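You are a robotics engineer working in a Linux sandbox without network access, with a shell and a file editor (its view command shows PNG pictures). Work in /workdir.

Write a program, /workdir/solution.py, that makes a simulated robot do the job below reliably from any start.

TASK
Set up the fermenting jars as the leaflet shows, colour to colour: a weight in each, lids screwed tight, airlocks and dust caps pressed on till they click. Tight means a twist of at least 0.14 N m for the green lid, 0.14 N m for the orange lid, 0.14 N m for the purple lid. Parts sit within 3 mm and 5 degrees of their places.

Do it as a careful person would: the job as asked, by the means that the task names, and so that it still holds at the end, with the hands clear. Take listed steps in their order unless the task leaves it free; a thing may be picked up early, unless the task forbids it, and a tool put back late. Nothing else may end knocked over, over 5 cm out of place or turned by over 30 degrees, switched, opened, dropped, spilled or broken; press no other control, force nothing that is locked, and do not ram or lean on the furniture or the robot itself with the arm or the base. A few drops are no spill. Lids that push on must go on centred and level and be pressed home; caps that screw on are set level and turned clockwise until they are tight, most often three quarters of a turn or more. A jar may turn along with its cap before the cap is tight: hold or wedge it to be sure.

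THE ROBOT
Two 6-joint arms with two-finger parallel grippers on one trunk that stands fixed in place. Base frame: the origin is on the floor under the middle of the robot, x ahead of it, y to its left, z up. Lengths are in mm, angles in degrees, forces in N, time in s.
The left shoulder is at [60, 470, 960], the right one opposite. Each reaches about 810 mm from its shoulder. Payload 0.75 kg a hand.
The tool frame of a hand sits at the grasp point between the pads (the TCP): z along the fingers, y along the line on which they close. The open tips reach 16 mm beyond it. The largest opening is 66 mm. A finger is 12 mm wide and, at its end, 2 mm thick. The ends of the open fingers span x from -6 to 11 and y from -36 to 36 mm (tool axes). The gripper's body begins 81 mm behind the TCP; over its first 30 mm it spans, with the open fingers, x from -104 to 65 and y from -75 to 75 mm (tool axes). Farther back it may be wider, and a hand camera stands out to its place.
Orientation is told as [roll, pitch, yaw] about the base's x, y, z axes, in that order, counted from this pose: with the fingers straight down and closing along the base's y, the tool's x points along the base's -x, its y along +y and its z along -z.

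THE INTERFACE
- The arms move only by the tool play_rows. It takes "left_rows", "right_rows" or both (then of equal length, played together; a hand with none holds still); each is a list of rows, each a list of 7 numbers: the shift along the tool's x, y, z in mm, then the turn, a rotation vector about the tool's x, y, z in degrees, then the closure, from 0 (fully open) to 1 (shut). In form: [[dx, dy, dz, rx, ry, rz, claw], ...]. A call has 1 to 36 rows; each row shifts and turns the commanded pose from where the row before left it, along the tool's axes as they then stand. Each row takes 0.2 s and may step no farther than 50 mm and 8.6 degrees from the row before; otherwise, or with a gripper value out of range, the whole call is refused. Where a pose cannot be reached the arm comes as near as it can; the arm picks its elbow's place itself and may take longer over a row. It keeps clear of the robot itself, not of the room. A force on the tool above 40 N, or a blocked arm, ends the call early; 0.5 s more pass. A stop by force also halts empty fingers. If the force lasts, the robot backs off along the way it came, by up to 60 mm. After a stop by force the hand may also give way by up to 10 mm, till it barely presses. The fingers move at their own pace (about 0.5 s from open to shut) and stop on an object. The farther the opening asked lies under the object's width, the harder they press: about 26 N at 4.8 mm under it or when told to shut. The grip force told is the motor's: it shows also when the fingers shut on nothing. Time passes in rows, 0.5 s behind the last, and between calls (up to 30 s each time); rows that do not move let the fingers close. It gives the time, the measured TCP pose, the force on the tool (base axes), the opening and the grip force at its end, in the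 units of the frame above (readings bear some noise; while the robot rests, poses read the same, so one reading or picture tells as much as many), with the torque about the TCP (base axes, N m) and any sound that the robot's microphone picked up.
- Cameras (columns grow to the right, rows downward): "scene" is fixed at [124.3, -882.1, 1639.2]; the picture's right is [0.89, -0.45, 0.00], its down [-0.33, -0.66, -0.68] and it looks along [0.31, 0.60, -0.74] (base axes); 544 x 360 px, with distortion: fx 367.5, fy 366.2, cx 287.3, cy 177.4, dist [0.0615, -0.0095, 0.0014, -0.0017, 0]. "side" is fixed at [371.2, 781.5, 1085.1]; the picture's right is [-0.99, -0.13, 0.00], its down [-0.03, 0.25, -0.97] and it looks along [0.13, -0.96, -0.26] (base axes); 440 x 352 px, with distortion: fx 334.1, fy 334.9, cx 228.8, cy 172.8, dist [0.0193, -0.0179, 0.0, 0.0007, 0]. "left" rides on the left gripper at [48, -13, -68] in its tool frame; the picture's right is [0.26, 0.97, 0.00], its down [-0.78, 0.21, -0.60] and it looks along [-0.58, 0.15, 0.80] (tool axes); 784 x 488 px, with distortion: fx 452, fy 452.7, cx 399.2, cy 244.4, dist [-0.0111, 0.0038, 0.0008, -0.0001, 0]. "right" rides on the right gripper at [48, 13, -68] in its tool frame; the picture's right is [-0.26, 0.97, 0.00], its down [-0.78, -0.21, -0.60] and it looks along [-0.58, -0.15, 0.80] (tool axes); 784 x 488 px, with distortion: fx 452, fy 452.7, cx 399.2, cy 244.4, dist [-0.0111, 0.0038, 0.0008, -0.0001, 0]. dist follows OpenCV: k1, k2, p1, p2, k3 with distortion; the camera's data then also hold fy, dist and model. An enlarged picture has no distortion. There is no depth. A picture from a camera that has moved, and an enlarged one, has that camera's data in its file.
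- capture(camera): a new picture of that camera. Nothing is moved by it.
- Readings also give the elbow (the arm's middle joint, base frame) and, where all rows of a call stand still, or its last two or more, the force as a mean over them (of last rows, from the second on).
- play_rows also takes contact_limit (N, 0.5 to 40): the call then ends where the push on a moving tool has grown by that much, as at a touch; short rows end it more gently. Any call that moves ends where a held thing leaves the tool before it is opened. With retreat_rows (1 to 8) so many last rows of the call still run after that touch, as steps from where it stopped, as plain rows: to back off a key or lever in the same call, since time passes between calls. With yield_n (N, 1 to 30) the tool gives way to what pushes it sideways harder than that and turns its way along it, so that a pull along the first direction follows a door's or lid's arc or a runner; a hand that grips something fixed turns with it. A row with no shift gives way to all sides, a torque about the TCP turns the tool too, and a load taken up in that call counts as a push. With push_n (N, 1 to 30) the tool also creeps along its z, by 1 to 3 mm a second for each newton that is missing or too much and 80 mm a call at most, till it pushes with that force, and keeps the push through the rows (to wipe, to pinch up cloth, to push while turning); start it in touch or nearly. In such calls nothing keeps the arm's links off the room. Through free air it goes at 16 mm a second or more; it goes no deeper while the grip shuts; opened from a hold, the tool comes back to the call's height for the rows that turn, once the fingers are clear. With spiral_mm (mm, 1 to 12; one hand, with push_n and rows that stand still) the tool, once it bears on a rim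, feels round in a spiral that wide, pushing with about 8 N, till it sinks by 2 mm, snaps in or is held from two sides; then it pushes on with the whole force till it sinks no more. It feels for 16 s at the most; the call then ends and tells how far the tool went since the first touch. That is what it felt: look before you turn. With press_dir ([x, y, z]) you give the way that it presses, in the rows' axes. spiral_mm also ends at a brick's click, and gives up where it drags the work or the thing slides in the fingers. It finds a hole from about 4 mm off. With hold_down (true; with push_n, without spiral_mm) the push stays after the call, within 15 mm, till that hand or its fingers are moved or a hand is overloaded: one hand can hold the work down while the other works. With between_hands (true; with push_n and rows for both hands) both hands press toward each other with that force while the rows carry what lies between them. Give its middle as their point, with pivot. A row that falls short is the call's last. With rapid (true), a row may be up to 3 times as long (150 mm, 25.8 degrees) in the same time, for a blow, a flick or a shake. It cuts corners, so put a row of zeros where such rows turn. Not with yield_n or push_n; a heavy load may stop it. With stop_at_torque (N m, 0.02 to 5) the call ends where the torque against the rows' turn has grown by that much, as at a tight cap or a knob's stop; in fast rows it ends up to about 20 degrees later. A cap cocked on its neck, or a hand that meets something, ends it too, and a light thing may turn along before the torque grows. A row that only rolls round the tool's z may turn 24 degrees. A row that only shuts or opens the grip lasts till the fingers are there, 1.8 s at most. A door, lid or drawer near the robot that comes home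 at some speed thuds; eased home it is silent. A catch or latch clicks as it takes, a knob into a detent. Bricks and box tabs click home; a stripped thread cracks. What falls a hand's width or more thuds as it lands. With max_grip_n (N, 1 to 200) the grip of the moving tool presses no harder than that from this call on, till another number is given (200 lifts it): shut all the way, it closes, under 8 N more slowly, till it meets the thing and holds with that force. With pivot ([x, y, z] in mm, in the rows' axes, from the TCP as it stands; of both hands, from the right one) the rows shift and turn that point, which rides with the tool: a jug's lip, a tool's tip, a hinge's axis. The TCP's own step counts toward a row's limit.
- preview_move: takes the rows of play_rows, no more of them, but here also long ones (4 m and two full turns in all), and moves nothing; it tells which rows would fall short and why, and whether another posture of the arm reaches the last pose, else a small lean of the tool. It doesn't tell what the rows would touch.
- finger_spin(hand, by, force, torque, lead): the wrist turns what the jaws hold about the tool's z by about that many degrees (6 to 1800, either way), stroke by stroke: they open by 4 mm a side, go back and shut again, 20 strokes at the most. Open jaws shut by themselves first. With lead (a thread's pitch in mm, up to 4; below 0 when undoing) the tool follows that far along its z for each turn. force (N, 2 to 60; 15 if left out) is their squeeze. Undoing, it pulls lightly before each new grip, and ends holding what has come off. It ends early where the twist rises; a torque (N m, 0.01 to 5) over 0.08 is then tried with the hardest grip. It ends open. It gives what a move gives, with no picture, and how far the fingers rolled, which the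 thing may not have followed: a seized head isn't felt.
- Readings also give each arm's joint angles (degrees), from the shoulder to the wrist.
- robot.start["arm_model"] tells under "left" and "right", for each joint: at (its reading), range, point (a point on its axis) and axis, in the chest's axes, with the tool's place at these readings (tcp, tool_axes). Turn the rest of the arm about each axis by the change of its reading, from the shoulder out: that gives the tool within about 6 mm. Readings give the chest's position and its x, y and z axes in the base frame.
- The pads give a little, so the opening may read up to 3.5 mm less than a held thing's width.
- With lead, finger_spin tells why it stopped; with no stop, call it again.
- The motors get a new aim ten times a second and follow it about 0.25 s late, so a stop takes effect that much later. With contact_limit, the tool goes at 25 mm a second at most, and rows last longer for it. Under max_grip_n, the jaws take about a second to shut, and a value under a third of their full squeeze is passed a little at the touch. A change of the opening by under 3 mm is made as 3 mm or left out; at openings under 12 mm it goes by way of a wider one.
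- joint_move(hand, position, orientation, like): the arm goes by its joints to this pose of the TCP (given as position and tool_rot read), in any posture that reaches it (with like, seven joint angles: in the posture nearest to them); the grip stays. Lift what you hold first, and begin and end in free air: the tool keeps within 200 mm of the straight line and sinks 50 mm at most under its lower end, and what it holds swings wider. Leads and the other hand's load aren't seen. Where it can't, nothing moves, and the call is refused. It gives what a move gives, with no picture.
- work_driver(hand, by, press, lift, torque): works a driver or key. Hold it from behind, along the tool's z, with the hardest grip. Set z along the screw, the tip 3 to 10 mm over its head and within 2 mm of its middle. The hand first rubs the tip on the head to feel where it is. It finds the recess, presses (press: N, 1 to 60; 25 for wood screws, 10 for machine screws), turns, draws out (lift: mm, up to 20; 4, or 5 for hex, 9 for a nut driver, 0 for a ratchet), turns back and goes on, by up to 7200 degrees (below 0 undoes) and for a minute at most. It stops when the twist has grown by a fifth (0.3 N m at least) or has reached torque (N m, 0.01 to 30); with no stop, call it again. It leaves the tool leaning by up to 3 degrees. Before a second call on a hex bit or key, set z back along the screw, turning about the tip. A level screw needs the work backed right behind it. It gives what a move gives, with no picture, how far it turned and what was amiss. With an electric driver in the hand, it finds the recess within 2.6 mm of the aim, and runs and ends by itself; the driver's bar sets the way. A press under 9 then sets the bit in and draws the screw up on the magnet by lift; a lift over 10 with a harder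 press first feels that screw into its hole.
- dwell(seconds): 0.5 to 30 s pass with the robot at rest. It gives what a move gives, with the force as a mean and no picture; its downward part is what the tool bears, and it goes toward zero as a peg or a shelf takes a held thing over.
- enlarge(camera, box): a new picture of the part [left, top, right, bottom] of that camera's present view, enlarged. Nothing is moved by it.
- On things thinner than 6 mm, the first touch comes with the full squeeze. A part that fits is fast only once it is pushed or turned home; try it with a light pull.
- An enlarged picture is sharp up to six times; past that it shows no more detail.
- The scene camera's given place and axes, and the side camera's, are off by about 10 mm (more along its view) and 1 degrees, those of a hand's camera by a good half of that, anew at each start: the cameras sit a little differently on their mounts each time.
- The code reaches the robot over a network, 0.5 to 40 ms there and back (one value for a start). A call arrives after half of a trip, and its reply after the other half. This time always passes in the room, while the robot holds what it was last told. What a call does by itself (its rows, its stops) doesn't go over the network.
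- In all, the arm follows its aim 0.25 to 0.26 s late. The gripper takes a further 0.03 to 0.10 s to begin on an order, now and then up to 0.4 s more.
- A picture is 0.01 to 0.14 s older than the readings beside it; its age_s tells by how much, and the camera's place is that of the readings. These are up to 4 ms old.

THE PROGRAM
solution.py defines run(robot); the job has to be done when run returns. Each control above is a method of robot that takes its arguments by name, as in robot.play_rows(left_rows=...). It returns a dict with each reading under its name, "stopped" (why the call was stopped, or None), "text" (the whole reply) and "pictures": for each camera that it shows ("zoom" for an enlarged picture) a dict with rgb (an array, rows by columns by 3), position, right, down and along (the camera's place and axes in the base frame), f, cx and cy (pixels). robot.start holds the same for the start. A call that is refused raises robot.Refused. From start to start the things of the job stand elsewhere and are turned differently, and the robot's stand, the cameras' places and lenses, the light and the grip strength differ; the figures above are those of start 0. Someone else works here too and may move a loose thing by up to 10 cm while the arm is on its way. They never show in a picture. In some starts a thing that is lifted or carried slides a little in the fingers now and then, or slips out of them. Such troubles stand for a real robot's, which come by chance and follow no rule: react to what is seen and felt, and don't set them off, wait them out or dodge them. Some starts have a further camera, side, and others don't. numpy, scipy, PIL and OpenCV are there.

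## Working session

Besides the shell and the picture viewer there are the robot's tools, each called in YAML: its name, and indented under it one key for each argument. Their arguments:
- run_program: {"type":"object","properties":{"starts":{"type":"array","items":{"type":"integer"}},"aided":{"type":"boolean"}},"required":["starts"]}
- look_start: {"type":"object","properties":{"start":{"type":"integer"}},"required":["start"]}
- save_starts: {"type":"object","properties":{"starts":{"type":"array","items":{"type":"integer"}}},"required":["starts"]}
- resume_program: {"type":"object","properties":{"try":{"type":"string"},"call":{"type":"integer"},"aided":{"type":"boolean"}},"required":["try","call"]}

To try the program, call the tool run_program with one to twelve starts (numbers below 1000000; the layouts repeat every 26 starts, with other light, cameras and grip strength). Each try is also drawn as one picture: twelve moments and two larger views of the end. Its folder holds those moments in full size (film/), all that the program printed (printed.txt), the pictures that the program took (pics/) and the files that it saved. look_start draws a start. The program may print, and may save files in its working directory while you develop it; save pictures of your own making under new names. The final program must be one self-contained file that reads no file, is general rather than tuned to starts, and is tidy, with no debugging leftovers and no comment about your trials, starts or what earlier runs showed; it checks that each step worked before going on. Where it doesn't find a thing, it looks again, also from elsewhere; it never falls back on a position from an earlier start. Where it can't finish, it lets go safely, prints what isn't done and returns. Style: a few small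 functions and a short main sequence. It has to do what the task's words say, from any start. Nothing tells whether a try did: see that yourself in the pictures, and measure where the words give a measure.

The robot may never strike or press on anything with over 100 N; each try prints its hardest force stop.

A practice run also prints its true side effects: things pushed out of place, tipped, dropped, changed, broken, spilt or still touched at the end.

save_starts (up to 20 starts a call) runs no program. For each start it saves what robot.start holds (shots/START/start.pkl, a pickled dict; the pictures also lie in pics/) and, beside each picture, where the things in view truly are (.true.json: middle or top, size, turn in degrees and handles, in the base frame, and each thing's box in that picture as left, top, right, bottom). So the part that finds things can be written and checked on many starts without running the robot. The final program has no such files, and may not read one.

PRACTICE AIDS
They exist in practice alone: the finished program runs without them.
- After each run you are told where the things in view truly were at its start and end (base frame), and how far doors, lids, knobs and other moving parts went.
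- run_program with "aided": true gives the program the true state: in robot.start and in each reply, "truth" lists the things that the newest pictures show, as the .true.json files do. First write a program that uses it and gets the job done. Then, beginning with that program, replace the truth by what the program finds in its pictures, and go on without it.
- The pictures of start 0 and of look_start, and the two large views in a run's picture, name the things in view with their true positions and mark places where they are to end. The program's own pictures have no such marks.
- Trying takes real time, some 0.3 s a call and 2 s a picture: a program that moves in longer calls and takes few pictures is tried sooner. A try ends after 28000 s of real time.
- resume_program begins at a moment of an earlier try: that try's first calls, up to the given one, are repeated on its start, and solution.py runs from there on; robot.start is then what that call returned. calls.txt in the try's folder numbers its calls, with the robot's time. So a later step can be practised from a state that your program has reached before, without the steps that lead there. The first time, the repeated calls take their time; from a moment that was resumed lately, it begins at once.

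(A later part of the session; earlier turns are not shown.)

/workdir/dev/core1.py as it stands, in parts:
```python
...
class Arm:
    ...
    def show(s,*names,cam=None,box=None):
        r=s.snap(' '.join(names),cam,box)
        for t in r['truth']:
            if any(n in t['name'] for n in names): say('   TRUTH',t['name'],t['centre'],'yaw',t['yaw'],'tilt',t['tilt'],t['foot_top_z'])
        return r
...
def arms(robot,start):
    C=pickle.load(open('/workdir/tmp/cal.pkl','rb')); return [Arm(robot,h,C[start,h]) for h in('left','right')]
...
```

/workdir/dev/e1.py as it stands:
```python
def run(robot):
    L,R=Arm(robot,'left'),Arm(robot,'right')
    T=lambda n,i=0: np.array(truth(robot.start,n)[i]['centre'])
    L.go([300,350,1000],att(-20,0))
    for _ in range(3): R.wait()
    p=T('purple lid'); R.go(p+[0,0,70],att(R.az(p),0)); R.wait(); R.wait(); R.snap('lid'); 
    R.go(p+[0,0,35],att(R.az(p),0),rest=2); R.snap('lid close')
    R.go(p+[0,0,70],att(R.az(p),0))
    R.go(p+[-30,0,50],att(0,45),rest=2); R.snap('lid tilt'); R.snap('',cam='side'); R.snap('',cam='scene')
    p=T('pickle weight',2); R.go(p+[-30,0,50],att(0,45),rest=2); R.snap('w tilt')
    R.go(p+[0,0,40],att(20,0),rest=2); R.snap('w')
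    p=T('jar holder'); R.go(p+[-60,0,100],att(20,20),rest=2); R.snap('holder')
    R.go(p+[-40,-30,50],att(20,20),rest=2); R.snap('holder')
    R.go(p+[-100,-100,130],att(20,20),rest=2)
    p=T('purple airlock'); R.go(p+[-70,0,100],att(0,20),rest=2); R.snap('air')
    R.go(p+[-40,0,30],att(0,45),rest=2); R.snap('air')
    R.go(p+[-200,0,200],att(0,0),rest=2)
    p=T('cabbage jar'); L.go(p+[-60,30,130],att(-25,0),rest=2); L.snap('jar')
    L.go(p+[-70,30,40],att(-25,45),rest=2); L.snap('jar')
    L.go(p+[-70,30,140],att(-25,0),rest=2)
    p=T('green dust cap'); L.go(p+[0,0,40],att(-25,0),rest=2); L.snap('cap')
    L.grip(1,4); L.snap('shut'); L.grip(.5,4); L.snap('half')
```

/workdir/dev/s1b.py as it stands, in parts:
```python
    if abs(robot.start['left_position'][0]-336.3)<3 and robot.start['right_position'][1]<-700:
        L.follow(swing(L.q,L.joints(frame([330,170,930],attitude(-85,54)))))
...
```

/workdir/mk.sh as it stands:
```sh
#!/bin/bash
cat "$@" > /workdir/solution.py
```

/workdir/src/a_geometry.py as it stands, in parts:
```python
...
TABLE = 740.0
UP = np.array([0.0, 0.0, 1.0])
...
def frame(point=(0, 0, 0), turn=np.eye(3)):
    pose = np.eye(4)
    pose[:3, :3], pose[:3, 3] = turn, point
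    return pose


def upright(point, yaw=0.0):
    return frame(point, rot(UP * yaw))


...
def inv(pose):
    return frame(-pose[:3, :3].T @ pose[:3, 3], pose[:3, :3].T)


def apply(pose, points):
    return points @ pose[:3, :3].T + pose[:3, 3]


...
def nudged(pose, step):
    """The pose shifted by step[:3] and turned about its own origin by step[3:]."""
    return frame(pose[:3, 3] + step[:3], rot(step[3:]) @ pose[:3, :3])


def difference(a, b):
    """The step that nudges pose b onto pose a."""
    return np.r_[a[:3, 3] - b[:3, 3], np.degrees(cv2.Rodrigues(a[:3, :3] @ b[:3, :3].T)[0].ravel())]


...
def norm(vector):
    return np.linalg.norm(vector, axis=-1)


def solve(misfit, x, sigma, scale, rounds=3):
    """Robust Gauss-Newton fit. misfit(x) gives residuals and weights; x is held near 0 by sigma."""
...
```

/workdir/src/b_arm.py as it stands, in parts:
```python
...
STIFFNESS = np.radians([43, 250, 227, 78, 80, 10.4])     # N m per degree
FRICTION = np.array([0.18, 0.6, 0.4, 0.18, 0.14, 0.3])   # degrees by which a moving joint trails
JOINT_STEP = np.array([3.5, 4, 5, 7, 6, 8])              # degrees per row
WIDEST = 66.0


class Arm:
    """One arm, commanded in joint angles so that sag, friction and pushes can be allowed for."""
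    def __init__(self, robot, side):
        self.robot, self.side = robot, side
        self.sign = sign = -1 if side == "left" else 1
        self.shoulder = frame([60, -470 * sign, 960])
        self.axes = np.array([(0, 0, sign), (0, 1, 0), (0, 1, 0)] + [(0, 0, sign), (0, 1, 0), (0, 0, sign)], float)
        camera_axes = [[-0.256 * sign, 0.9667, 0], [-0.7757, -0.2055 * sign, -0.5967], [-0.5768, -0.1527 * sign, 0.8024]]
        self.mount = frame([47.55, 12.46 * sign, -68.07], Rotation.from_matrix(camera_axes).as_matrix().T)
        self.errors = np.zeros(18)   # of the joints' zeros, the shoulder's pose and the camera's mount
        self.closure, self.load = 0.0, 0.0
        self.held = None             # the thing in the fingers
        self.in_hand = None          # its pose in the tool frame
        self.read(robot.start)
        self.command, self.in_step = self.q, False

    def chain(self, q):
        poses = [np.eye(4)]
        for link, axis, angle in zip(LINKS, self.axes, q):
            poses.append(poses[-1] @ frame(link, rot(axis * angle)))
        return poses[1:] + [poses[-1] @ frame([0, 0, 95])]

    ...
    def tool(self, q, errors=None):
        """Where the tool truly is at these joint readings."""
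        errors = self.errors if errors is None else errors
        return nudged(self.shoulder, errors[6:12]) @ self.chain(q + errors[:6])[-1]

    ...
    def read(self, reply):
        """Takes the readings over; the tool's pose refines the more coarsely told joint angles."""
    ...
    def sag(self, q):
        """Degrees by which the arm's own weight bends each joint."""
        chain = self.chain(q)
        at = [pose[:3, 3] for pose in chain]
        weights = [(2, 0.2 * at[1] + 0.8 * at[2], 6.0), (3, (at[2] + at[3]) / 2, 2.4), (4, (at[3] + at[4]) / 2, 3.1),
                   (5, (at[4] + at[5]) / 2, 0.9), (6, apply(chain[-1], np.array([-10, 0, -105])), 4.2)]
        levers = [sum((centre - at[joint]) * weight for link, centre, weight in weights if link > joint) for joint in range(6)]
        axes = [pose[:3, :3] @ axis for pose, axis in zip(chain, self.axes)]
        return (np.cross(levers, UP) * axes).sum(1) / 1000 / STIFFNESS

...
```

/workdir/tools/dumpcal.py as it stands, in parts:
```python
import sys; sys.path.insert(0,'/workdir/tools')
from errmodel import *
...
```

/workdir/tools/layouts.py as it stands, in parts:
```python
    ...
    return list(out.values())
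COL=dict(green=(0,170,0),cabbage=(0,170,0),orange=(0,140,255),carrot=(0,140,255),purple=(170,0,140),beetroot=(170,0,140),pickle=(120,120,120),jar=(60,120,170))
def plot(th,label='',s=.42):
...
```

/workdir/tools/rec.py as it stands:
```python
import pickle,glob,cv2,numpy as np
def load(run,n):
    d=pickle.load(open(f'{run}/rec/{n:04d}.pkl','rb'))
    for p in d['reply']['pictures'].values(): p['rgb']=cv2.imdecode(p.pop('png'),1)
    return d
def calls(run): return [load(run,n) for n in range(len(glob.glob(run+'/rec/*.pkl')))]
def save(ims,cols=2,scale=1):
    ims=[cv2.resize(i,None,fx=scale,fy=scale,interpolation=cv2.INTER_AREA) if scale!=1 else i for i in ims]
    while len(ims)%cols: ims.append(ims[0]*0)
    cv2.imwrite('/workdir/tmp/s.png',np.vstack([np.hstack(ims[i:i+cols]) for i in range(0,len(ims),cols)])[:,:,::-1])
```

View /workdir/tmp/s.png

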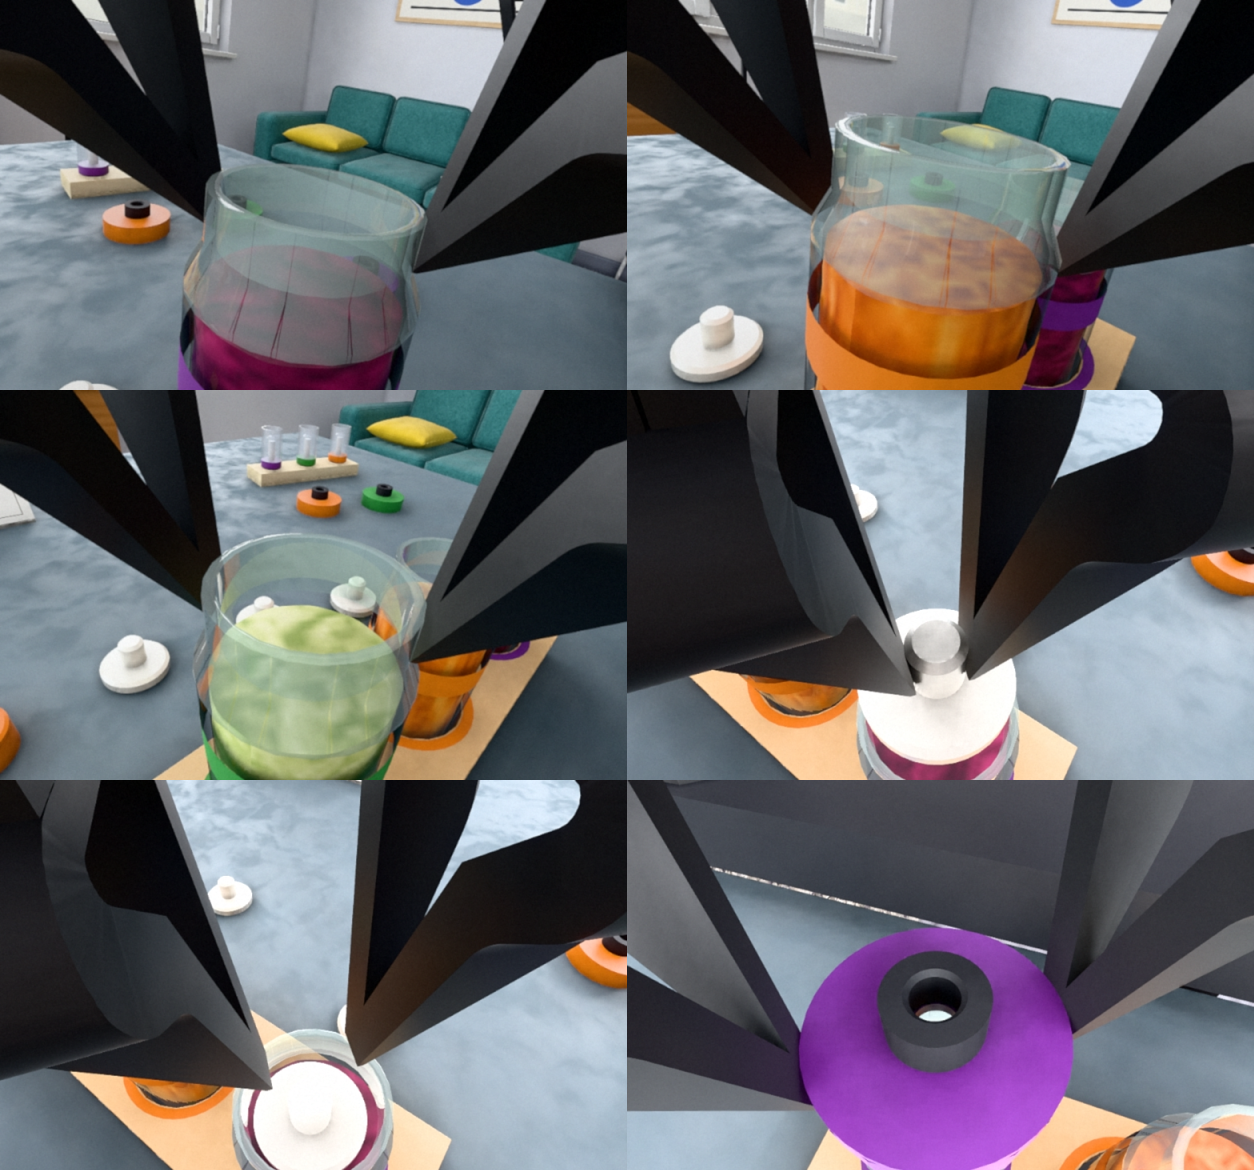

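```bash
cd /workdir && sed -i 's/FRICTION = np.array(\[0.18, 0.6, 0.4, 0.18, 0.14, 0.3\])   #/FRICTION = np.array([0.29, 0.63, 0.42, 0.1, 0.08, 0.33])  #/' src/b_arm.py && python3 - <<'E'
import re
s=open('/workdir/src/b_arm.py').read()
s=s.replace("""weights = [(2, 0.2 * at[1] + 0.8 * at[2], 6.0), (3, (at[2] + at[3]) / 2, 2.4), (4, (at[3] + at[4]) / 2, 3.1),
                   (5, (at[4] + at[5]) / 2, 0.9), (6, apply(chain[-1], np.array([-10, 0, -105])), 4.2)]""","""weights = [(2, 0.2 * at[1] + 0.8 * at[2], 6.4), (3, (at[2] + at[3]) / 2, 1.5), (4, (at[3] + at[4]) / 2, 1.9),
                   (6, apply(chain[-1], np.array([-10, 0, -105])), 5.3)]""")
s=s.replace("""        self.held = None             # the thing in the fingers
        self.in_hand = None          # its pose in the tool frame
""","""        self.held = None             # the thing in the fingers
""")
open('/workdir/src/b_arm.py','w').write(s)
E
cat > src/c_things.py <<'E'

# ---------------------------------------------------------------- the things and their outlines
#
# An outline is an array with a row for each point on a visible edge: the point, the edge's
# tangent, the direction out of the surface, the mix of red, green and blue that drops in that
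# direction, and the edge's role.

COLOURS = ("green", "orange", "purple")   # in the order of the holder's wells
HUES = {"green": (62, 160), "orange": (4, 44), "purple": (245, 345)}
TINT = {"green": (-0.5, 1, -0.5), "orange": (0.6, 0, -0.6), "purple": (0.5, -1, 0.5), "white": (0.6, 0.2, -0.1)}
LIGHT, WOOD = np.full(3, 1 / 3), (1, 0, -1)
FAINT, PLAIN, PAINTED = 0, 1, 2   # may not show; must show; must show, with the thing's colour inside
WELL_PITCH, HOLDER_HALF = 95.0, np.array([150, 47.5])


def edges(points, *columns):
    vectors = [np.broadcast_to(column, points.shape) for column in columns[:3]]
    return np.column_stack([points, *vectors, np.full(len(points), columns[3])])


def arc(eye, radius, z, part, signal, role=PLAIN, count=20, centre=(0, 0)):
    """The near or far part of a level circle as seen from the eye, or all of it."""
    toward = eye[:2] - centre
    half = np.arccos(min(radius / norm(toward), 1))
    low, high = {"near": (0.12 - half, half - 0.12), "far": (half + 0.12, 2 * np.pi - half - 0.12), "all": (0, 2 * np.pi)}[part]
    count = max(0, int(count * (high - low) / np.pi))
    angles = np.arctan2(toward[1], toward[0]) + low + (high - low) * (np.arange(count) + 0.5) / max(count, 1)
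    out = np.column_stack([np.cos(angles), np.sin(angles), 0 * angles])
    return edges(out * radius + [*centre, z], out[:, [1, 0, 2]] * [-1, 1, 0], out, signal, role)


def straight(a, b, out, signal, role=PLAIN, count=12):
    return edges(np.linspace(a, b, 2 * count + 1)[1::2], np.subtract(b, a), out, signal, role)


def flanks(eye, radius, low, high, signal, role=PLAIN, count=3):
    """The two side lines of an upright cylinder."""
    count *= bool(norm(eye[:2]) > 1.3 * radius)
    angles = np.arctan2(eye[1], eye[0]) + np.arccos(min(radius / norm(eye[:2]), 1)) * np.array([-1, 1])
    outs = np.column_stack([np.cos(angles), np.sin(angles), 0 * angles])
    return np.vstack([straight(out * radius + UP * low, out * radius + UP * high, out, signal, role, count) for out in outs])


def drum(eye, radius, low, high, signal, role=PLAIN, count=20, chamfer=0.0):
    steep = eye[2] - high > norm(eye[:2])
    top = (radius, high - chamfer) if steep else (radius - chamfer, high)
    return np.vstack([arc(eye, *top, "far", signal, role, count), arc(eye, radius, low, "near", signal, role, count),
                      flanks(eye, radius, low, high - chamfer, signal, role, count // 7)])


def hidden(points, eye, centre, radius, low, high):
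    """Which points an upright cylinder hides from the eye."""
    ray = eye - points
    rise = np.where(np.abs(ray[:, 2]) < 1e-6, 1e-6, ray[:, 2])
    enter, leave = np.sort([(low - points[:, 2]) / rise, (high - points[:, 2]) / rise], axis=0).clip(0, 1)
    nearest = np.clip(((centre - points[:, :2]) * ray[:, :2]).sum(1) / norm(ray[:, :2]) ** 2, enter, leave)
    return (leave > enter) & (norm(points[:, :2] + nearest[:, None] * ray[:, :2] - centre) < radius)


def well_outline(eye, colour, centre=(0, 0)):
    signal = (1.5, -1.95, 0.45) if colour == "orange" else TINT[colour]
    return arc(eye, 37.3, 30, "all", signal, FAINT if colour == "orange" else PLAIN, 14, centre)


def holder_outline(eye, colour):
    parts = [well_outline(eye, ring, (WELL_PITCH * (n - 1), 0)) for n, ring in enumerate(COLOURS)]
    for axis, side in product((0, 1), (-1, 1)):
        out, along = np.eye(3)[axis] * side, np.eye(3)[1 - axis] * (HOLDER_HALF[1 - axis] - 3)
        middle = out * HOLDER_HALF[axis] + UP * (30 if eye @ out < HOLDER_HALF[axis] else 0)
        parts.append(straight(middle - along, middle + along, out, WOOD, PLAIN if middle[2] else FAINT, 8 + 12 * axis))
    return np.vstack(parts)


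def jar_outline(eye, colour):
    food = {"green": (0.3, 0.7, -1), "orange": TINT["orange"], "purple": (1, -1, 0)}[colour]
    band = np.array({"green": (-1, 0.8, 0), "orange": TINT["orange"], "purple": (-0.3, -0.5, 1)}[colour])
    parts = [flanks(eye, 26.6, 5, 42, food, PLAIN, 5), arc(eye, 26.6, 4.6, "near", food, PLAIN, 14),
             arc(eye, 26.6, 82, "far", food, FAINT, 14), flanks(eye, 30.2, 55.8, 70, band, PAINTED, 4)]
    if colour != "orange":
        parts += [arc(eye, 30.2, 55.8, "near", band, PAINTED), arc(eye, 30.2, 70, "near", -band)]
    return np.vstack(parts)


def weight_outline(eye, colour):
    disc = drum(eye, 21, 0, 7, TINT[colour], PAINTED, chamfer=1.2)
    return disc[~hidden(disc[:, :3], eye, 0, 9, 7, 28)]


def lid_outline(eye, colour):
    rim = np.vstack([drum(eye, 30, 0, 16.2, TINT[colour], PAINTED), arc(eye, 30, 16.2, "near", 0.7 * LIGHT, FAINT)])
    grommet = drum(eye, 11.3, 16.2, 28, np.negative(TINT[colour]), PLAIN, 14)
    return np.vstack([rim[~hidden(rim[:, :3], eye, 0, 13, 16, 29.5)], grommet])


def airlock_outline(eye, colour):
    tint = np.array((1, -1, 0) if colour == "orange" else TINT[colour])
    return np.vstack([arc(eye, 15.7, 15.6, "near", tint, PAINTED, 16), flanks(eye, 15.7, 15.6, 25.3, tint, PLAIN),
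                      arc(eye, 15.7, 25.3, "near", -tint, PLAIN, 16), arc(eye, 15.7, 25.3, "far", tint, FAINT, 10),
                      arc(eye, 15.5, 72, "all", LIGHT, FAINT, 10), arc(eye, 13, 72, "all", -LIGHT, FAINT, 10)])


def cap_outline(eye, colour):
    return drum(eye, 19.5, 0, 18, TINT[colour], PAINTED, chamfer=1.5)


def fingers_outline(gap):
    lines = [((7.7, 2.7, 14.4), (12.3, 12.4, -8), (1, 0, 0)), ((5.6, 0, 15.92), (-0.6, 0, 15.92), (0, -1, 0)),
             ((-3.1, 0.2, 13.9), (-15.9, 3.76, -22), (-1, -1, 0))]
    return np.vstack([straight(*(np.array(line) + [(0, gap / 2, 0), (0, gap / 2, 0), (0, 0, 0)]) * (1, side, 1), -LIGHT)
                      for line in lines for side in (-1, 1)])


@dataclass
class Kind:
    name: str
    outline: callable
    radius: float
    height: float
    paint_z: float            # height of the middle of its coloured surface
    rest_z: float = TABLE     # where its foot is before it is taken
    side: str = "right"       # the arm that fits it
    grip_z: float = 0.0       # height of the pads above its foot
    width: float = 0.0        # the opening that reads when it is held
    opening: float = WIDEST   # the opening to take it with
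    weight: float = 0.0
    tilts: tuple = (0,)       # tilts of the hand that suit it, the best first
    seat_z: float = 0.0       # height of its foot above the foot of what it goes on, when home
    travel: float = 0.0       # how far it goes down from the first touch till it is home


WELL = Kind("well", well_outline, 37, 30, 30)
HOLDER = Kind("holder", holder_outline, 47.5, 30, 30, grip_z=23, weight=6.5)
JAR = Kind("jar", jar_outline, 30, 110, 63, side="left", grip_z=78, width=59, weight=3.3,
           tilts=(35, 40, 30, 45, 50), seat_z=6, travel=24)
WEIGHT = Kind("weight", weight_outline, 21, 26, 7, grip_z=19, width=13, opening=30, weight=0.4,
              tilts=(0, 10), seat_z=82, travel=28)
LID = Kind("lid", lid_outline, 30, 28, 14, grip_z=8, width=57.5, seat_z=97, travel=13)
AIRLOCK = Kind("airlock", airlock_outline, 16, 72, 21, rest_z=TABLE + 6, grip_z=42, width=29, opening=48,
               tilts=(35, 40, 30, 45, 50, 55), seat_z=14, travel=14)
CAP = Kind("dust cap", cap_outline, 19.5, 18, 15, side="left", grip_z=11, width=37, opening=58,
           tilts=(35, 40, 30, 45, 50), seat_z=59, travel=13)


@dataclass(eq=False)
class Thing:
    kind: Kind
    colour: str
    on: object = None         # the thing or the arm that bears it, if not the table
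    local: np.ndarray = None  # the pose of its foot on that, or in the base frame

    def __str__(self):
        return self.kind.name if self.kind in (HOLDER, WEIGHT) else f"{self.colour} {self.kind.name}"

    @property
    def pose(self):
        return self.local if self.on is None else self.on.pose @ self.local

    @property
    def at(self):
        return self.pose[:3, 3]

    def put(self, pose, on):
        self.on, self.local = on, pose if on is None else inv(on.pose) @ pose

E
cat > src/d_vision.py <<'E'

# ---------------------------------------------------------------- seeing

WORK_AREA = np.array([(250, -640), (900, 420)])
GOOD = 0.7   # share of an outline that has to be found
ROUGHLY_THERE = np.array([30, 30, 25, 5, 5, 1e-3])
STANDING = np.array([12, 12, 0.7, 0.3, 0.3, 3])


@dataclass
class Match:
    """An outline fitted to a picture: the pose, and the edge pixels found for its points."""
    pose: np.ndarray
    quality: float
    points: np.ndarray = None
    pixels: np.ndarray = None
    normals: np.ndarray = None
    weights: np.ndarray = None


class Camera:
    """What a hand's camera would see at some joint angles."""

    def __init__(self, arm, q, gap):
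        self.arm, self.q, self.gap, self.lens = arm, q, gap, arm.robot.start["pictures"][arm.side]
        self.free = np.ones(self.lens["rgb"].shape[:2], np.uint8)
        corners = np.array([(7.4, 0, 16), (-2.4, 0, 16), (7.4, 2.1, 16), (-2.4, 2.1, 16), (-21, 4, -36), (-21, 28, -36),
                            (13.6, 15, -14), (17, 30, -18), (22, 36, -36), (22, 4, -36)]) + (0, gap / 2, 0)
        for side in (-1, 1):
            hull = cv2.convexHull(np.int32(self.pixels(inv(arm.lens()), corners * (1, side, 1)).clip(-3000, 3000)))
            cv2.fillPoly(self.free, [hull], 0)
            cv2.polylines(self.free, [hull], True, 0, 11)
        self.pose = arm.tool(q) @ arm.lens()

    def pixels(self, pose, points):
        """Where points appear that are given in a frame with this pose in the camera's."""
        lens, points = self.lens, apply(pose, points)
        x, y = (points[..., n] / np.maximum(points[..., 2], 1) for n in (0, 1))
        k1, k2, p1, p2 = lens["dist"][:4]
        r2 = np.minimum(x * x + y * y, 3)
        radial = 1 + k1 * r2 + k2 * r2 * r2
        x, y = x * radial + 2 * p1 * x * y + p2 * (r2 + 2 * x * x), y * radial + p1 * (r2 + 2 * y * y) + 2 * p2 * x * y
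        return np.stack([x * lens["f"] + lens["cx"], y * lens["fy"] + lens["cy"]], -1)

    def shows(self, pixels):
        return (sample(self.free, pixels) > 0) & (pixels > 3).all(-1) & (pixels < np.array(self.free.shape[::-1]) - 4).all(-1)

    def project(self, pose, outline):
        """The pixels of an outline's points and its outward normals in the picture."""
        pose, points = inv(self.pose) @ pose, outline[:, :3]
        pixels = self.pixels(pose, points)
        along, out = (self.pixels(pose, points + 1e-3 * outline[:, n:n + 3]) - pixels for n in (3, 6))
        normals = along[:, ::-1] * (-1, 1) / (norm(along)[:, None] + 1e-12)
        return pixels, normals * np.sign((normals * out).sum(1))[:, None]

    def visible(self, thing, pose, others):
        """The part of the thing's outline that nothing hides, and what share of the sure edges that is."""
        eye = self.pose[:3, 3]
        outline = thing.kind.outline(apply(inv(pose), eye), thing.colour)
        points = apply(pose, outline[:, :3])
        seen = self.shows(self.pixels(inv(self.pose), points))
        for other in others:
            if other is not thing and other is not thing.on and other.kind is not HOLDER:
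                foot = other.at if other.on is not self.arm else apply(self.arm.tool(self.q), other.local[:3, 3])
                seen &= ~hidden(points, eye, foot[:2], other.kind.radius + 1.5, foot[2], foot[2] + other.kind.height + 1)
        if thing.kind is JAR and isinstance(thing.on, Thing):
            seen &= outline[:, 2] > 30
        sure = outline[:, 12] != FAINT
        return outline[seen], (seen & sure).sum() / max(sure.sum(), 1)


def sample(image, pixels):
    column, row = np.moveaxis(np.rint(pixels).astype(int), -1, 0)
    return image[row.clip(0, image.shape[0] - 1), column.clip(0, image.shape[1] - 1)]


def paint_masks(rgb):
    """For each of the parts' colours, the pixels that may have it."""
    hue, saturation, value = np.moveaxis(cv2.cvtColor(rgb, cv2.COLOR_RGB2HSV), -1, 0)
    masks = {colour: (hue > low) & (hue < high) & (saturation > 0.2) & (value > 25) for colour, (low, high) in HUES.items()}
    around = cv2.resize(cv2.medianBlur(np.uint8(value[::4, ::4]), 41), value.shape[::-1])
    masks["white"] = (saturation < 0.25) & (value > np.minimum(1.12 * around, 240))
    return masks


class View(Camera):
    """A picture from a hand's camera."""

    def __init__(self, arm):
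        super().__init__(arm, arm.q, arm.gap)
        picture = arm.robot.capture(camera=arm.side)["pictures"][arm.side]
        self.rgb = cv2.GaussianBlur(picture["rgb"].astype(np.float32), (0, 0), 0.8)
        self.paint = paint_masks(self.rgb)

    def find_edges(self, pose, outline, reach):
        """For each point, the strongest fitting edge within reach pixels across the outline."""
        pixels, normals = self.project(pose, outline)
        offsets = np.arange(-reach - 1.5, reach + 1.6, 0.5)
        probes = np.float32(pixels[:, None] + offsets[:, None] * normals[:, None])
        colours = cv2.remap(self.rgb, probes, None, cv2.INTER_LINEAR, borderMode=cv2.BORDER_REPLICATE)
        signal = (colours * outline[:, None, 9:12]).sum(2)
        drop, offsets = (signal[:, :-4] - signal[:, 4:]) / 2, offsets[2:-2]
        best = (drop * (1 - 0.4 * np.abs(offsets) / reach))[:, 1:-1].argmax(1) + 1
        before, peak, after = (drop[np.arange(len(best)), best + n] for n in (-1, 0, 1))
        offset = offsets[best] + 0.5 * np.clip((before - after) / (2 * (before - 2 * peak + after) - 1e-9), -1, 1)
        return pixels + offset[:, None] * normals, normals, np.clip(peak / 2 - 0.7, 0, 1)

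    def misfit(self, pose_in_camera, match):
        return ((self.pixels(pose_in_camera, match.points) - match.pixels) * match.normals).sum(1)

    def fit(self, thing, guess, sigma, others=(), reaches=(9, 5, 3, 2)):
        """Fits the thing's outline, moving it from the guess by about sigma along and about its own axes."""
        pivot, to_camera, step = frame(UP * thing.kind.grip_z), inv(self.pose), np.zeros(6)
        moved = lambda step: guess @ nudged(pivot, step) @ inv(pivot)
        zoom = max(1.0, 200 / norm(apply(to_camera @ guess, UP * thing.kind.paint_z)))
        for reach in np.round(zoom * np.array(reaches)):
            outline, _ = self.visible(thing, moved(step), others)
            if (outline[:, 12] != FAINT).sum() < 8:
                return Match(guess, 0.0)
            match = Match(None, 0.0, outline[:, :3], *self.find_edges(moved(step), outline, reach))
            step = solve(lambda x: (self.misfit(to_camera @ moved(x), match), match.weights), step, sigma, reach / 3, 2)
        match.pose, role = moved(step), outline[:, 12]
        found = (np.abs(self.misfit(to_camera @ match.pose, match)) < 1.1 * zoom) & (match.weights > 0.1)
        if thing.colour in self.paint:
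            found &= (role != PAINTED) | sample(self.paint[thing.colour], match.pixels - 3 * zoom * match.normals)
        match.quality = found[role != FAINT].mean()
        return match

    def seeds(self, thing):
        """Places on the table from which the thing would show its colour somewhere in the picture."""
        rows, columns = np.nonzero(cv2.erode(np.uint8(self.paint[thing.colour]) * self.free, np.ones((3, 3))))
        rays = np.column_stack([(columns - self.lens["cx"]) / self.lens["f"], (rows - self.lens["cy"]) / self.lens["fy"],
                                np.ones(len(rows))]) @ self.pose[:3, :3].T
        ranges = (thing.kind.rest_z + thing.kind.paint_z - self.pose[2, 3]) / np.minimum(rays[:, 2], -1e-3)
        spots = self.pose[:2, 3] + ranges[:, None] * rays[:, :2]
        spots = spots[(ranges * norm(rays) < 480) & (spots > WORK_AREA[0]).all(1) & (spots < WORK_AREA[1]).all(1)]
        cells, counts = np.unique(spots // 40 @ (1, 1j), return_counts=True)
        return [(cell.real * 40 + 20, cell.imag * 40 + 20, thing.kind.rest_z) for cell in cells[counts > 30]]

    def detect(self, thing, sigma, near=None):
        """All places where a thing like this stands in the picture, the surest first."""
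        if not hasattr(self, "slopes"):
            soft = cv2.GaussianBlur(self.rgb, (0, 0), 2.5)
            self.slopes = np.float16(np.stack(np.gradient(soft, axis=(1, 0)), -1) * self.free[..., None, None])
        shifts = np.array(list(product(np.arange(-36, 37, 3), np.arange(-36, 37, 3), [0])))
        peaks = []
        for seed in self.seeds(thing):
            if near is not None and norm(np.subtract(seed, near)[:2]) > 170:
                continue
            outline = thing.kind.outline(self.pose[:3, 3] - seed, thing.colour)
            outline = outline[(outline[:, 12] != FAINT) | (thing.kind is WELL)][::2]
            normals = self.project(frame(seed), outline)[1]
            slopes = sample(self.slopes, self.pixels(inv(self.pose), outline[:, :3] + seed + shifts[:, None]))
            mixes = outline[:, 9:12, None] * normals[:, None]
            score = np.clip(-np.einsum("spcd,pcd->sp", np.float32(slopes), mixes) / 4, -0.5, 1).mean(1)
            peaks.append((score.max(), seed + shifts[score.argmax()]))
        tried, matches = [], []
        for score, spot in sorted(peaks, key=lambda peak: -peak[0]):
            if score > 0.3 and len(tried) < 6 and all(norm(spot - other) > 12 for other in tried):
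                tried.append(spot)
                match = self.fit(thing, frame(spot), sigma, reaches=(12, 8, 5, 3, 2))
                level = abs(match.pose[2, 3] - thing.kind.rest_z) < sigma[2] + 2
                if match.quality > GOOD and level and self.visible(thing, match.pose, ())[1] > 0.55:
                    matches.append(match)
        return sorted(matches, key=lambda match: -match.quality)


def fit_mount(arm, views):
    """Finds where the camera truly sits on the hand from the outline of the fingers in its pictures."""
    outlines = [fingers_outline(view.gap) for view in views]
    shifts = np.array(list(product(np.arange(-18, 18.1, 2), repeat=3)))
    score = 0
    for view, outline in zip(views, outlines):
        dark = cv2.GaussianBlur(np.minimum(view.rgb.mean(2), 110), (0, 0), 5)
        slopes = sample(np.stack(np.gradient(dark, axis=(1, 0)), -1), view.pixels(inv(arm.mount), outline[:, :3] - shifts[:, None]))
        score = score + (slopes * view.project(arm.tool(view.q), outline)[1]).sum((1, 2))
    step = np.r_[shifts[score.argmax()], 0, 0, 0]
    for reach in (14, 7, 3, 2):
        matches = [Match(None, 0.0, outline[:, :3], *view.find_edges(view.pose @ inv(nudged(arm.mount, step)), outline, reach))
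                   for view, outline in zip(views, outlines)]
        weights = np.concatenate([match.weights for match in matches]) / len(views)
        misfit = lambda x: np.concatenate([view.misfit(inv(nudged(arm.mount, x)), match) for view, match in zip(views, matches)])
        step = solve(lambda x: (misfit(x), weights), step, [7, 7, 8, 0.6, 0.6, 0.6], reach / 3)
    arm.mount = nudged(arm.mount, step)
    for view in views:
        Camera.__init__(view, arm, view.q, view.gap)


ARM_ERRORS = np.r_[1.5, 1, 1, 3, 3, 3, 5, 5, 5, 0.5, 0.5, 0.5, 0.4, 0.4, 0.4, 0.2, 0.2, 0.2]


def adjust(arms, sightings, scales):
    """Fits the arms' errors and the things' places to all sightings (view, thing, match) at once."""
    things = list(dict.fromkeys(thing for _, thing, _ in sightings))
    views = list(dict.fromkeys(view for view, _, _ in sightings))
    weights = np.concatenate([match.weights / 3 for _, _, match in sightings])
    sigma = np.r_[ARM_ERRORS, ARM_ERRORS, np.ravel([(50, 50, 5 if thing.kind is HOLDER else 1e-3) for thing in things])]

    def unpack(x):
        steps = x[36:].reshape(-1, 3)
        return (dict(zip(arms, x[:36].reshape(2, 18))),
                {thing: nudged(thing.pose, np.r_[step[:2], 0, 0, 0, step[2]]) for thing, step in zip(things, steps)})

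    def misfit(x):
        errors, poses = unpack(x)
        to_camera = {view: inv(view.arm.tool(view.q, errors[view.arm]) @ view.arm.lens(errors[view.arm])) for view in views}
        return np.concatenate([view.misfit(to_camera[view] @ poses[thing], match) for view, thing, match in sightings]), weights

    x = np.r_[arms[0].errors, arms[1].errors, np.zeros(3 * len(things))]
    for scale in scales:
        x = solve(misfit, x, sigma, scale, 1)
    errors, poses = unpack(x)
    for arm in arms:
        arm.errors = errors[arm]
    for thing in things:
        thing.put(poses[thing], None)
    for view in views:
        view.pose = view.arm.tool(view.q) @ view.arm.lens()

E
cat > tools/offl.py <<'E'
import sys,types,time; sys.path.insert(0,'/workdir/tools')
from rec import *
import os
SRC=os.environ.get('SRC','a_geometry b_arm c_things d_vision').split()
exec(compile(''.join(open(f'/workdir/src/{n}.py').read() for n in SRC),'solution','exec'))
np.set_printoptions(precision=2,suppress=True,linewidth=220)
KINDS={'holder':HOLDER,'jar':JAR,'weight':WEIGHT,'lid':LID,'airlock':AIRLOCK,'cap':CAP}
def true_thing(t):
    n=t['name'].split(); col={'cabbage':'green','carrot':'orange','beetroot':'purple','pickle':'white','jar':'wood'}.get(n[0],n[0])
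    return Thing(KINDS[n[-1]],col,None,upright([*t['centre'][:2],t['foot_top_z'][0]],t['yaw']))
def replay(run,upto=None):
    n=len(glob.glob(run+'/rec/*.pkl')); rb=types.SimpleNamespace(start=load(run,0)['reply']); arms=[Arm(rb,'left'),Arm(rb,'right')]; views=[]
    for i in range(1,min(n,upto or n)):
        c=load(run,i); r=c['reply']
        if c['name']=='capture':
            rb.capture=lambda camera:r; v=View(arms[c['args']['camera']=='right']); v.truth=[true_thing(t) for t in r.get('truth',[])]; v.n=i; views.append(v)
        elif 'left_position' in r:
            for a in arms: a.read(r)
    return arms,views
def draw(im,view,thing,pose,others=(),col=(255,0,0)):
    E,_=view.visible(thing,pose,others)
    if len(E):
        for p in view.project(pose,E)[0]: cv2.circle(im,tuple(np.int32(p*16)),18,col,-1,cv2.LINE_AA,4)
E
cat > tools/t1.py <<'E'
from offl import *
for run in sorted(glob.glob('/workdir/runs/017_*'))[int(sys.argv[1]):int(sys.argv[2])]:
    t0=time.time(); arms,views=replay(run,35); t1=time.time()
    for a in arms:
        M=a.mount; fit_mount(a,[v for v in views if v.arm is a]); print(run[-8:],a.side,difference(a.mount,M))
    t2=time.time()
    things=[Thing(k,c) for k in(JAR,LID,AIRLOCK,CAP) for c in COLOURS]+[Thing(WELL,c) for c in('green','purple')]
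    T={str(t):t for v in views for t in v.truth}; H=T['holder']
    for c,s in(('green',-95),('purple',95)): T[c+' well']=Thing(WELL,c,None,H.pose@frame([s,0,0]))
    S=[]
    for t in things:
        o=[]
        for i,v in enumerate(views):
            ms=v.detect(t,ROUGHLY_THERE)
            if ms: S.append((v,t,ms[0]))
            o+=[f"{i}:{norm((m.pose[:3,3]-T[str(t)].at)[:2]):.0f}/{m.pose[2,3]-t.kind.rest_z:.0f}/{m.quality:.2f}" for m in ms]
        print('  ',str(t).ljust(16),*o)
    print('times',t1-t0,t2-t1,time.time()-t2)
E
cd tools && python3 t1.py 0 2
```

```text
7_start0 left [-10.99   2.17  12.14  -0.07   0.1    0.27]
7_start0 right [-1.96  5.32 -6.88  0.56 -0.21  0.26]
   green jar        8:8/3/1.00 10:3/-0/0.88
   orange jar       0:527/26/1.00 3:493/23/0.73 4:502/25/0.95 5:51/-1/1.00 5:51/-1/1.00 10:6/-1/1.00
   purple jar       5:37/3/0.98 7:49/-2/0.97 9:6/1/0.88 10:3/0/0.92
   green lid        0:19/1/1.00
   orange lid       2:2/-0/1.00 3:8/-1/1.00 4:42/1/0.87
   purple lid      
   green airlock    2:23/-2/0.85 3:30/-8/0.89
   orange airlock   2:30/-4/0.94 2:84/18/0.72
   purple airlock   2:17/-2/0.91
   green dust cap   6:42/-1/0.97 8:5/-1/1.00
   orange dust cap  7:34/5/1.00 13:2/1/1.00 14:5/0/1.00
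   purple dust cap  7:45/0/1.00 7:162/15/0.74 13:2/-0/1.00
   green well       5:33/-2/1.00 10:8/-2/1.00 12:10/-1/1.00
   purple well      4:36/-2/1.00 5:19/-3/1.00 5:345/-3/0.73 10:252/2/0.75
times 1.672762155532837 5.259476661682129 41.42016363143921
_start10 left [ 2.92 -0.88 -2.2  -0.51 -0.01  0.17]
_start10 right [ 1.43  4.86 -4.84  0.34  0.19  0.11]
   green jar        10:9/0/0.96
   orange jar       0:500/22/0.86 3:483/20/0.84 4:476/21/0.82 5:17/-5/0.97 5:17/-6/0.97
   purple jar       10:6/3/0.93
   green lid        0:4/-0/1.00 1:7/3/1.00
   orange lid       0:12/-4/1.00 3:4/0/1.00 4:16/-4/1.00 5:11/-4/1.00
   purple lid       1:9/3/1.00 3:3/2/1.00 4:11/-1/1.00 5:7/-0/1.00 7:5/-5/1.00 13:19/8/1.00
   green airlock    2:11/-4/0.94
   orange airlock   2:11/-4/0.94
   purple airlock   13:328/21/0.73
   green dust cap   8:10/2/1.00 11:6/-2/1.00
   orange dust cap  7:18/-4/0.85 8:15/4/1.00 10:5/3/1.00 12:6/1/1.00 13:11/0/1.00
   purple dust cap  8:13/-4/1.00 9:4/-1/1.00 9:110/-10/0.72 13:509/-1/0.72
   green well       3:12/1/1.00 5:11/-4/1.00 10:10/6/1.00
   purple well      5:11/-2/1.00
times 1.6397571563720703 2.982689142227173 36.908350467681885
```

```bash
cd /workdir && rm -f tmp/s.png; cd tools; python3 - <<'E'
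from offl import *
arms,views=replay('/workdir/runs/017_start0',35)
for a in arms: fit_mount(a,[v for v in views if v.arm is a])
ims=[]
for i,v in enumerate(views):
    im=np.uint8(v.rgb); cs,_=cv2.findContours(v.free,cv2.RETR_LIST,1); cv2.drawContours(im,cs,-1,(255,255,0),1); im=im[::-1,::-1].copy(); cv2.putText(im,str(i),(10,40),0,1.5,(255,0,0),3); ims.append(im)
save(ims,4,.5)
E
```

```text
(no output)
```

View /workdir/tmp/s.png

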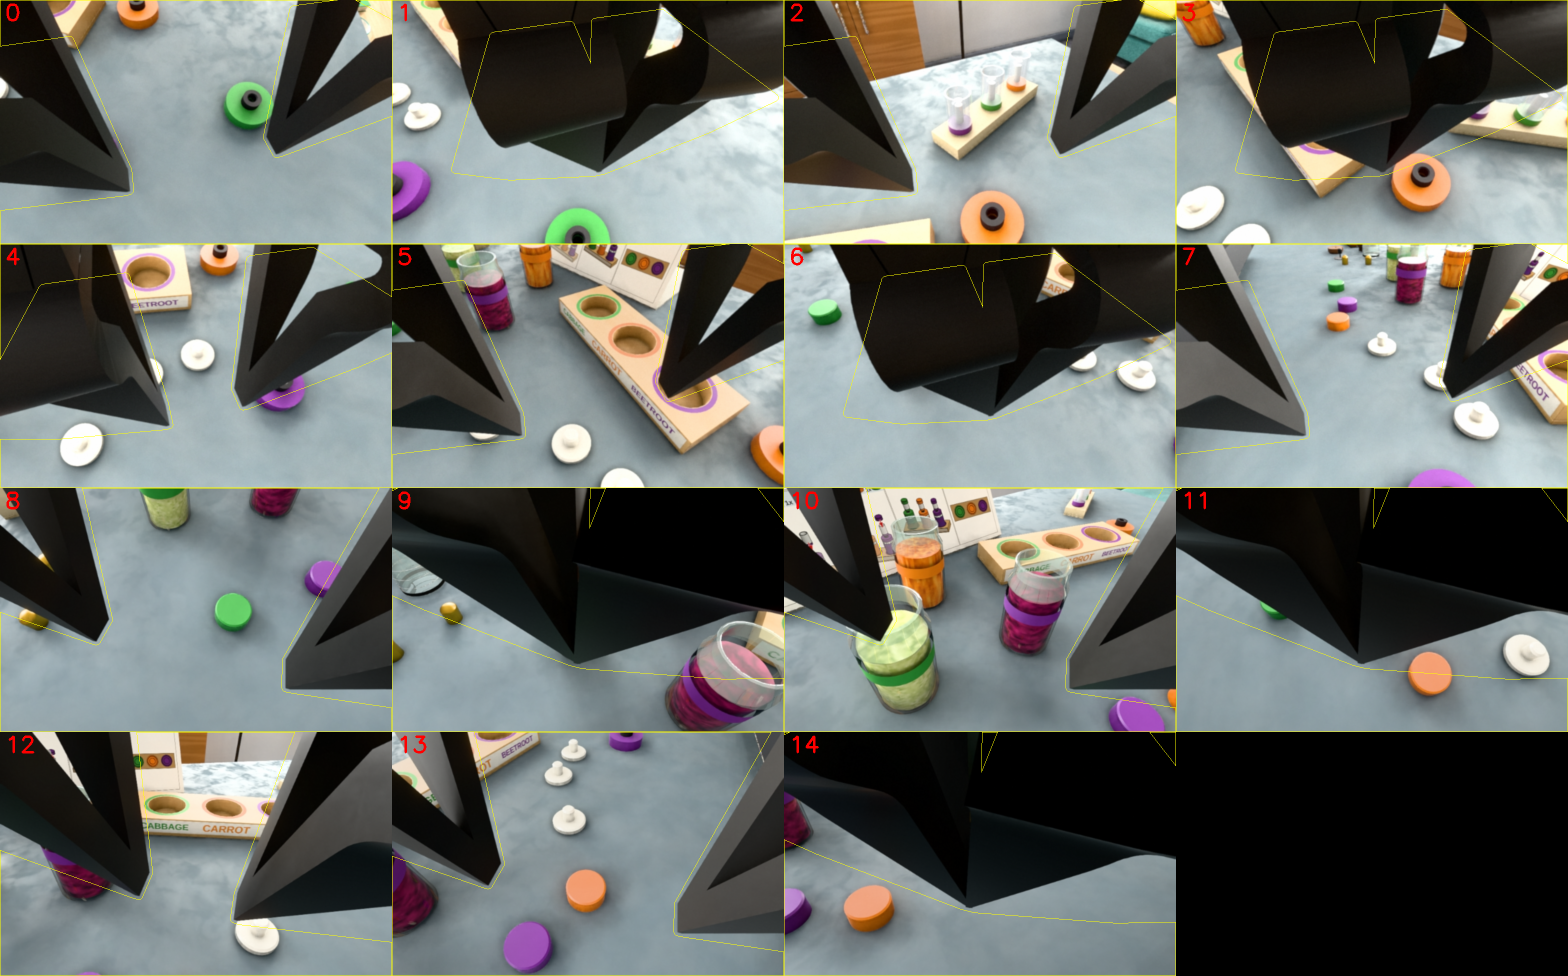

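```bash
cd /workdir && python3 - <<'E'
s=open('src/d_vision.py').read()
a=s.index("        corners = np.array([(7.4, 0, 16)"); b=s.index("        self.pose = arm.tool(q) @ arm.lens()")
s=s[:a]+"""        for side, n in product((-1, 1), range(len(FINGER) - 1)):
            corners = (FINGER[n:n + 2].reshape(-1, 3) + (0, gap / 2, 0)) * (1, side, 1)
            hull = cv2.convexHull(np.int32(self.pixels(inv(arm.lens()), corners).clip(-3000, 3000)))
            cv2.fillPoly(self.free, [hull], 0)
            cv2.polylines(self.free, [hull], True, 0, 11)
"""+s[b:]
open('src/d_vision.py','w').write(s)
s=open('src/b_arm.py').read()
s=s.replace("WIDEST = 66.0\n","""WIDEST = 66.0
FINGER = np.array([[(x, y, z) for x in xs for y in ys] for z, xs, ys in   # cross-sections, y from the pad outward
                   [(16, (-2.4, 7.4), (0, 2.1)), (-14, (-13, 13.6), (3, 15)), (-28, (-18, 22), (4, 19)), (-50, (-27, 25), (5, 21))]])
""")
open('src/b_arm.py','w').write(s)
E
rm -f tmp/s.png; cd tools; python3 - <<'E'
from offl import *
ims=[]
for run in('0','10'):
  arms,views=replay('/workdir/runs/017_start'+run,35)
  for a in arms: fit_mount(a,[v for v in views if v.arm is a])
  for i in(0,1,4,8,9,12):
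    v=views[i]; im=np.uint8(255*(v.rgb/255)**.6); cs,_=cv2.findContours(v.free,cv2.RETR_LIST,1); cv2.drawContours(im,cs,-1,(255,0,0),2); im=im[::-1,::-1].copy(); ims.append(im)
save(ims,3,.55)
E
```

```text
(no output)
```

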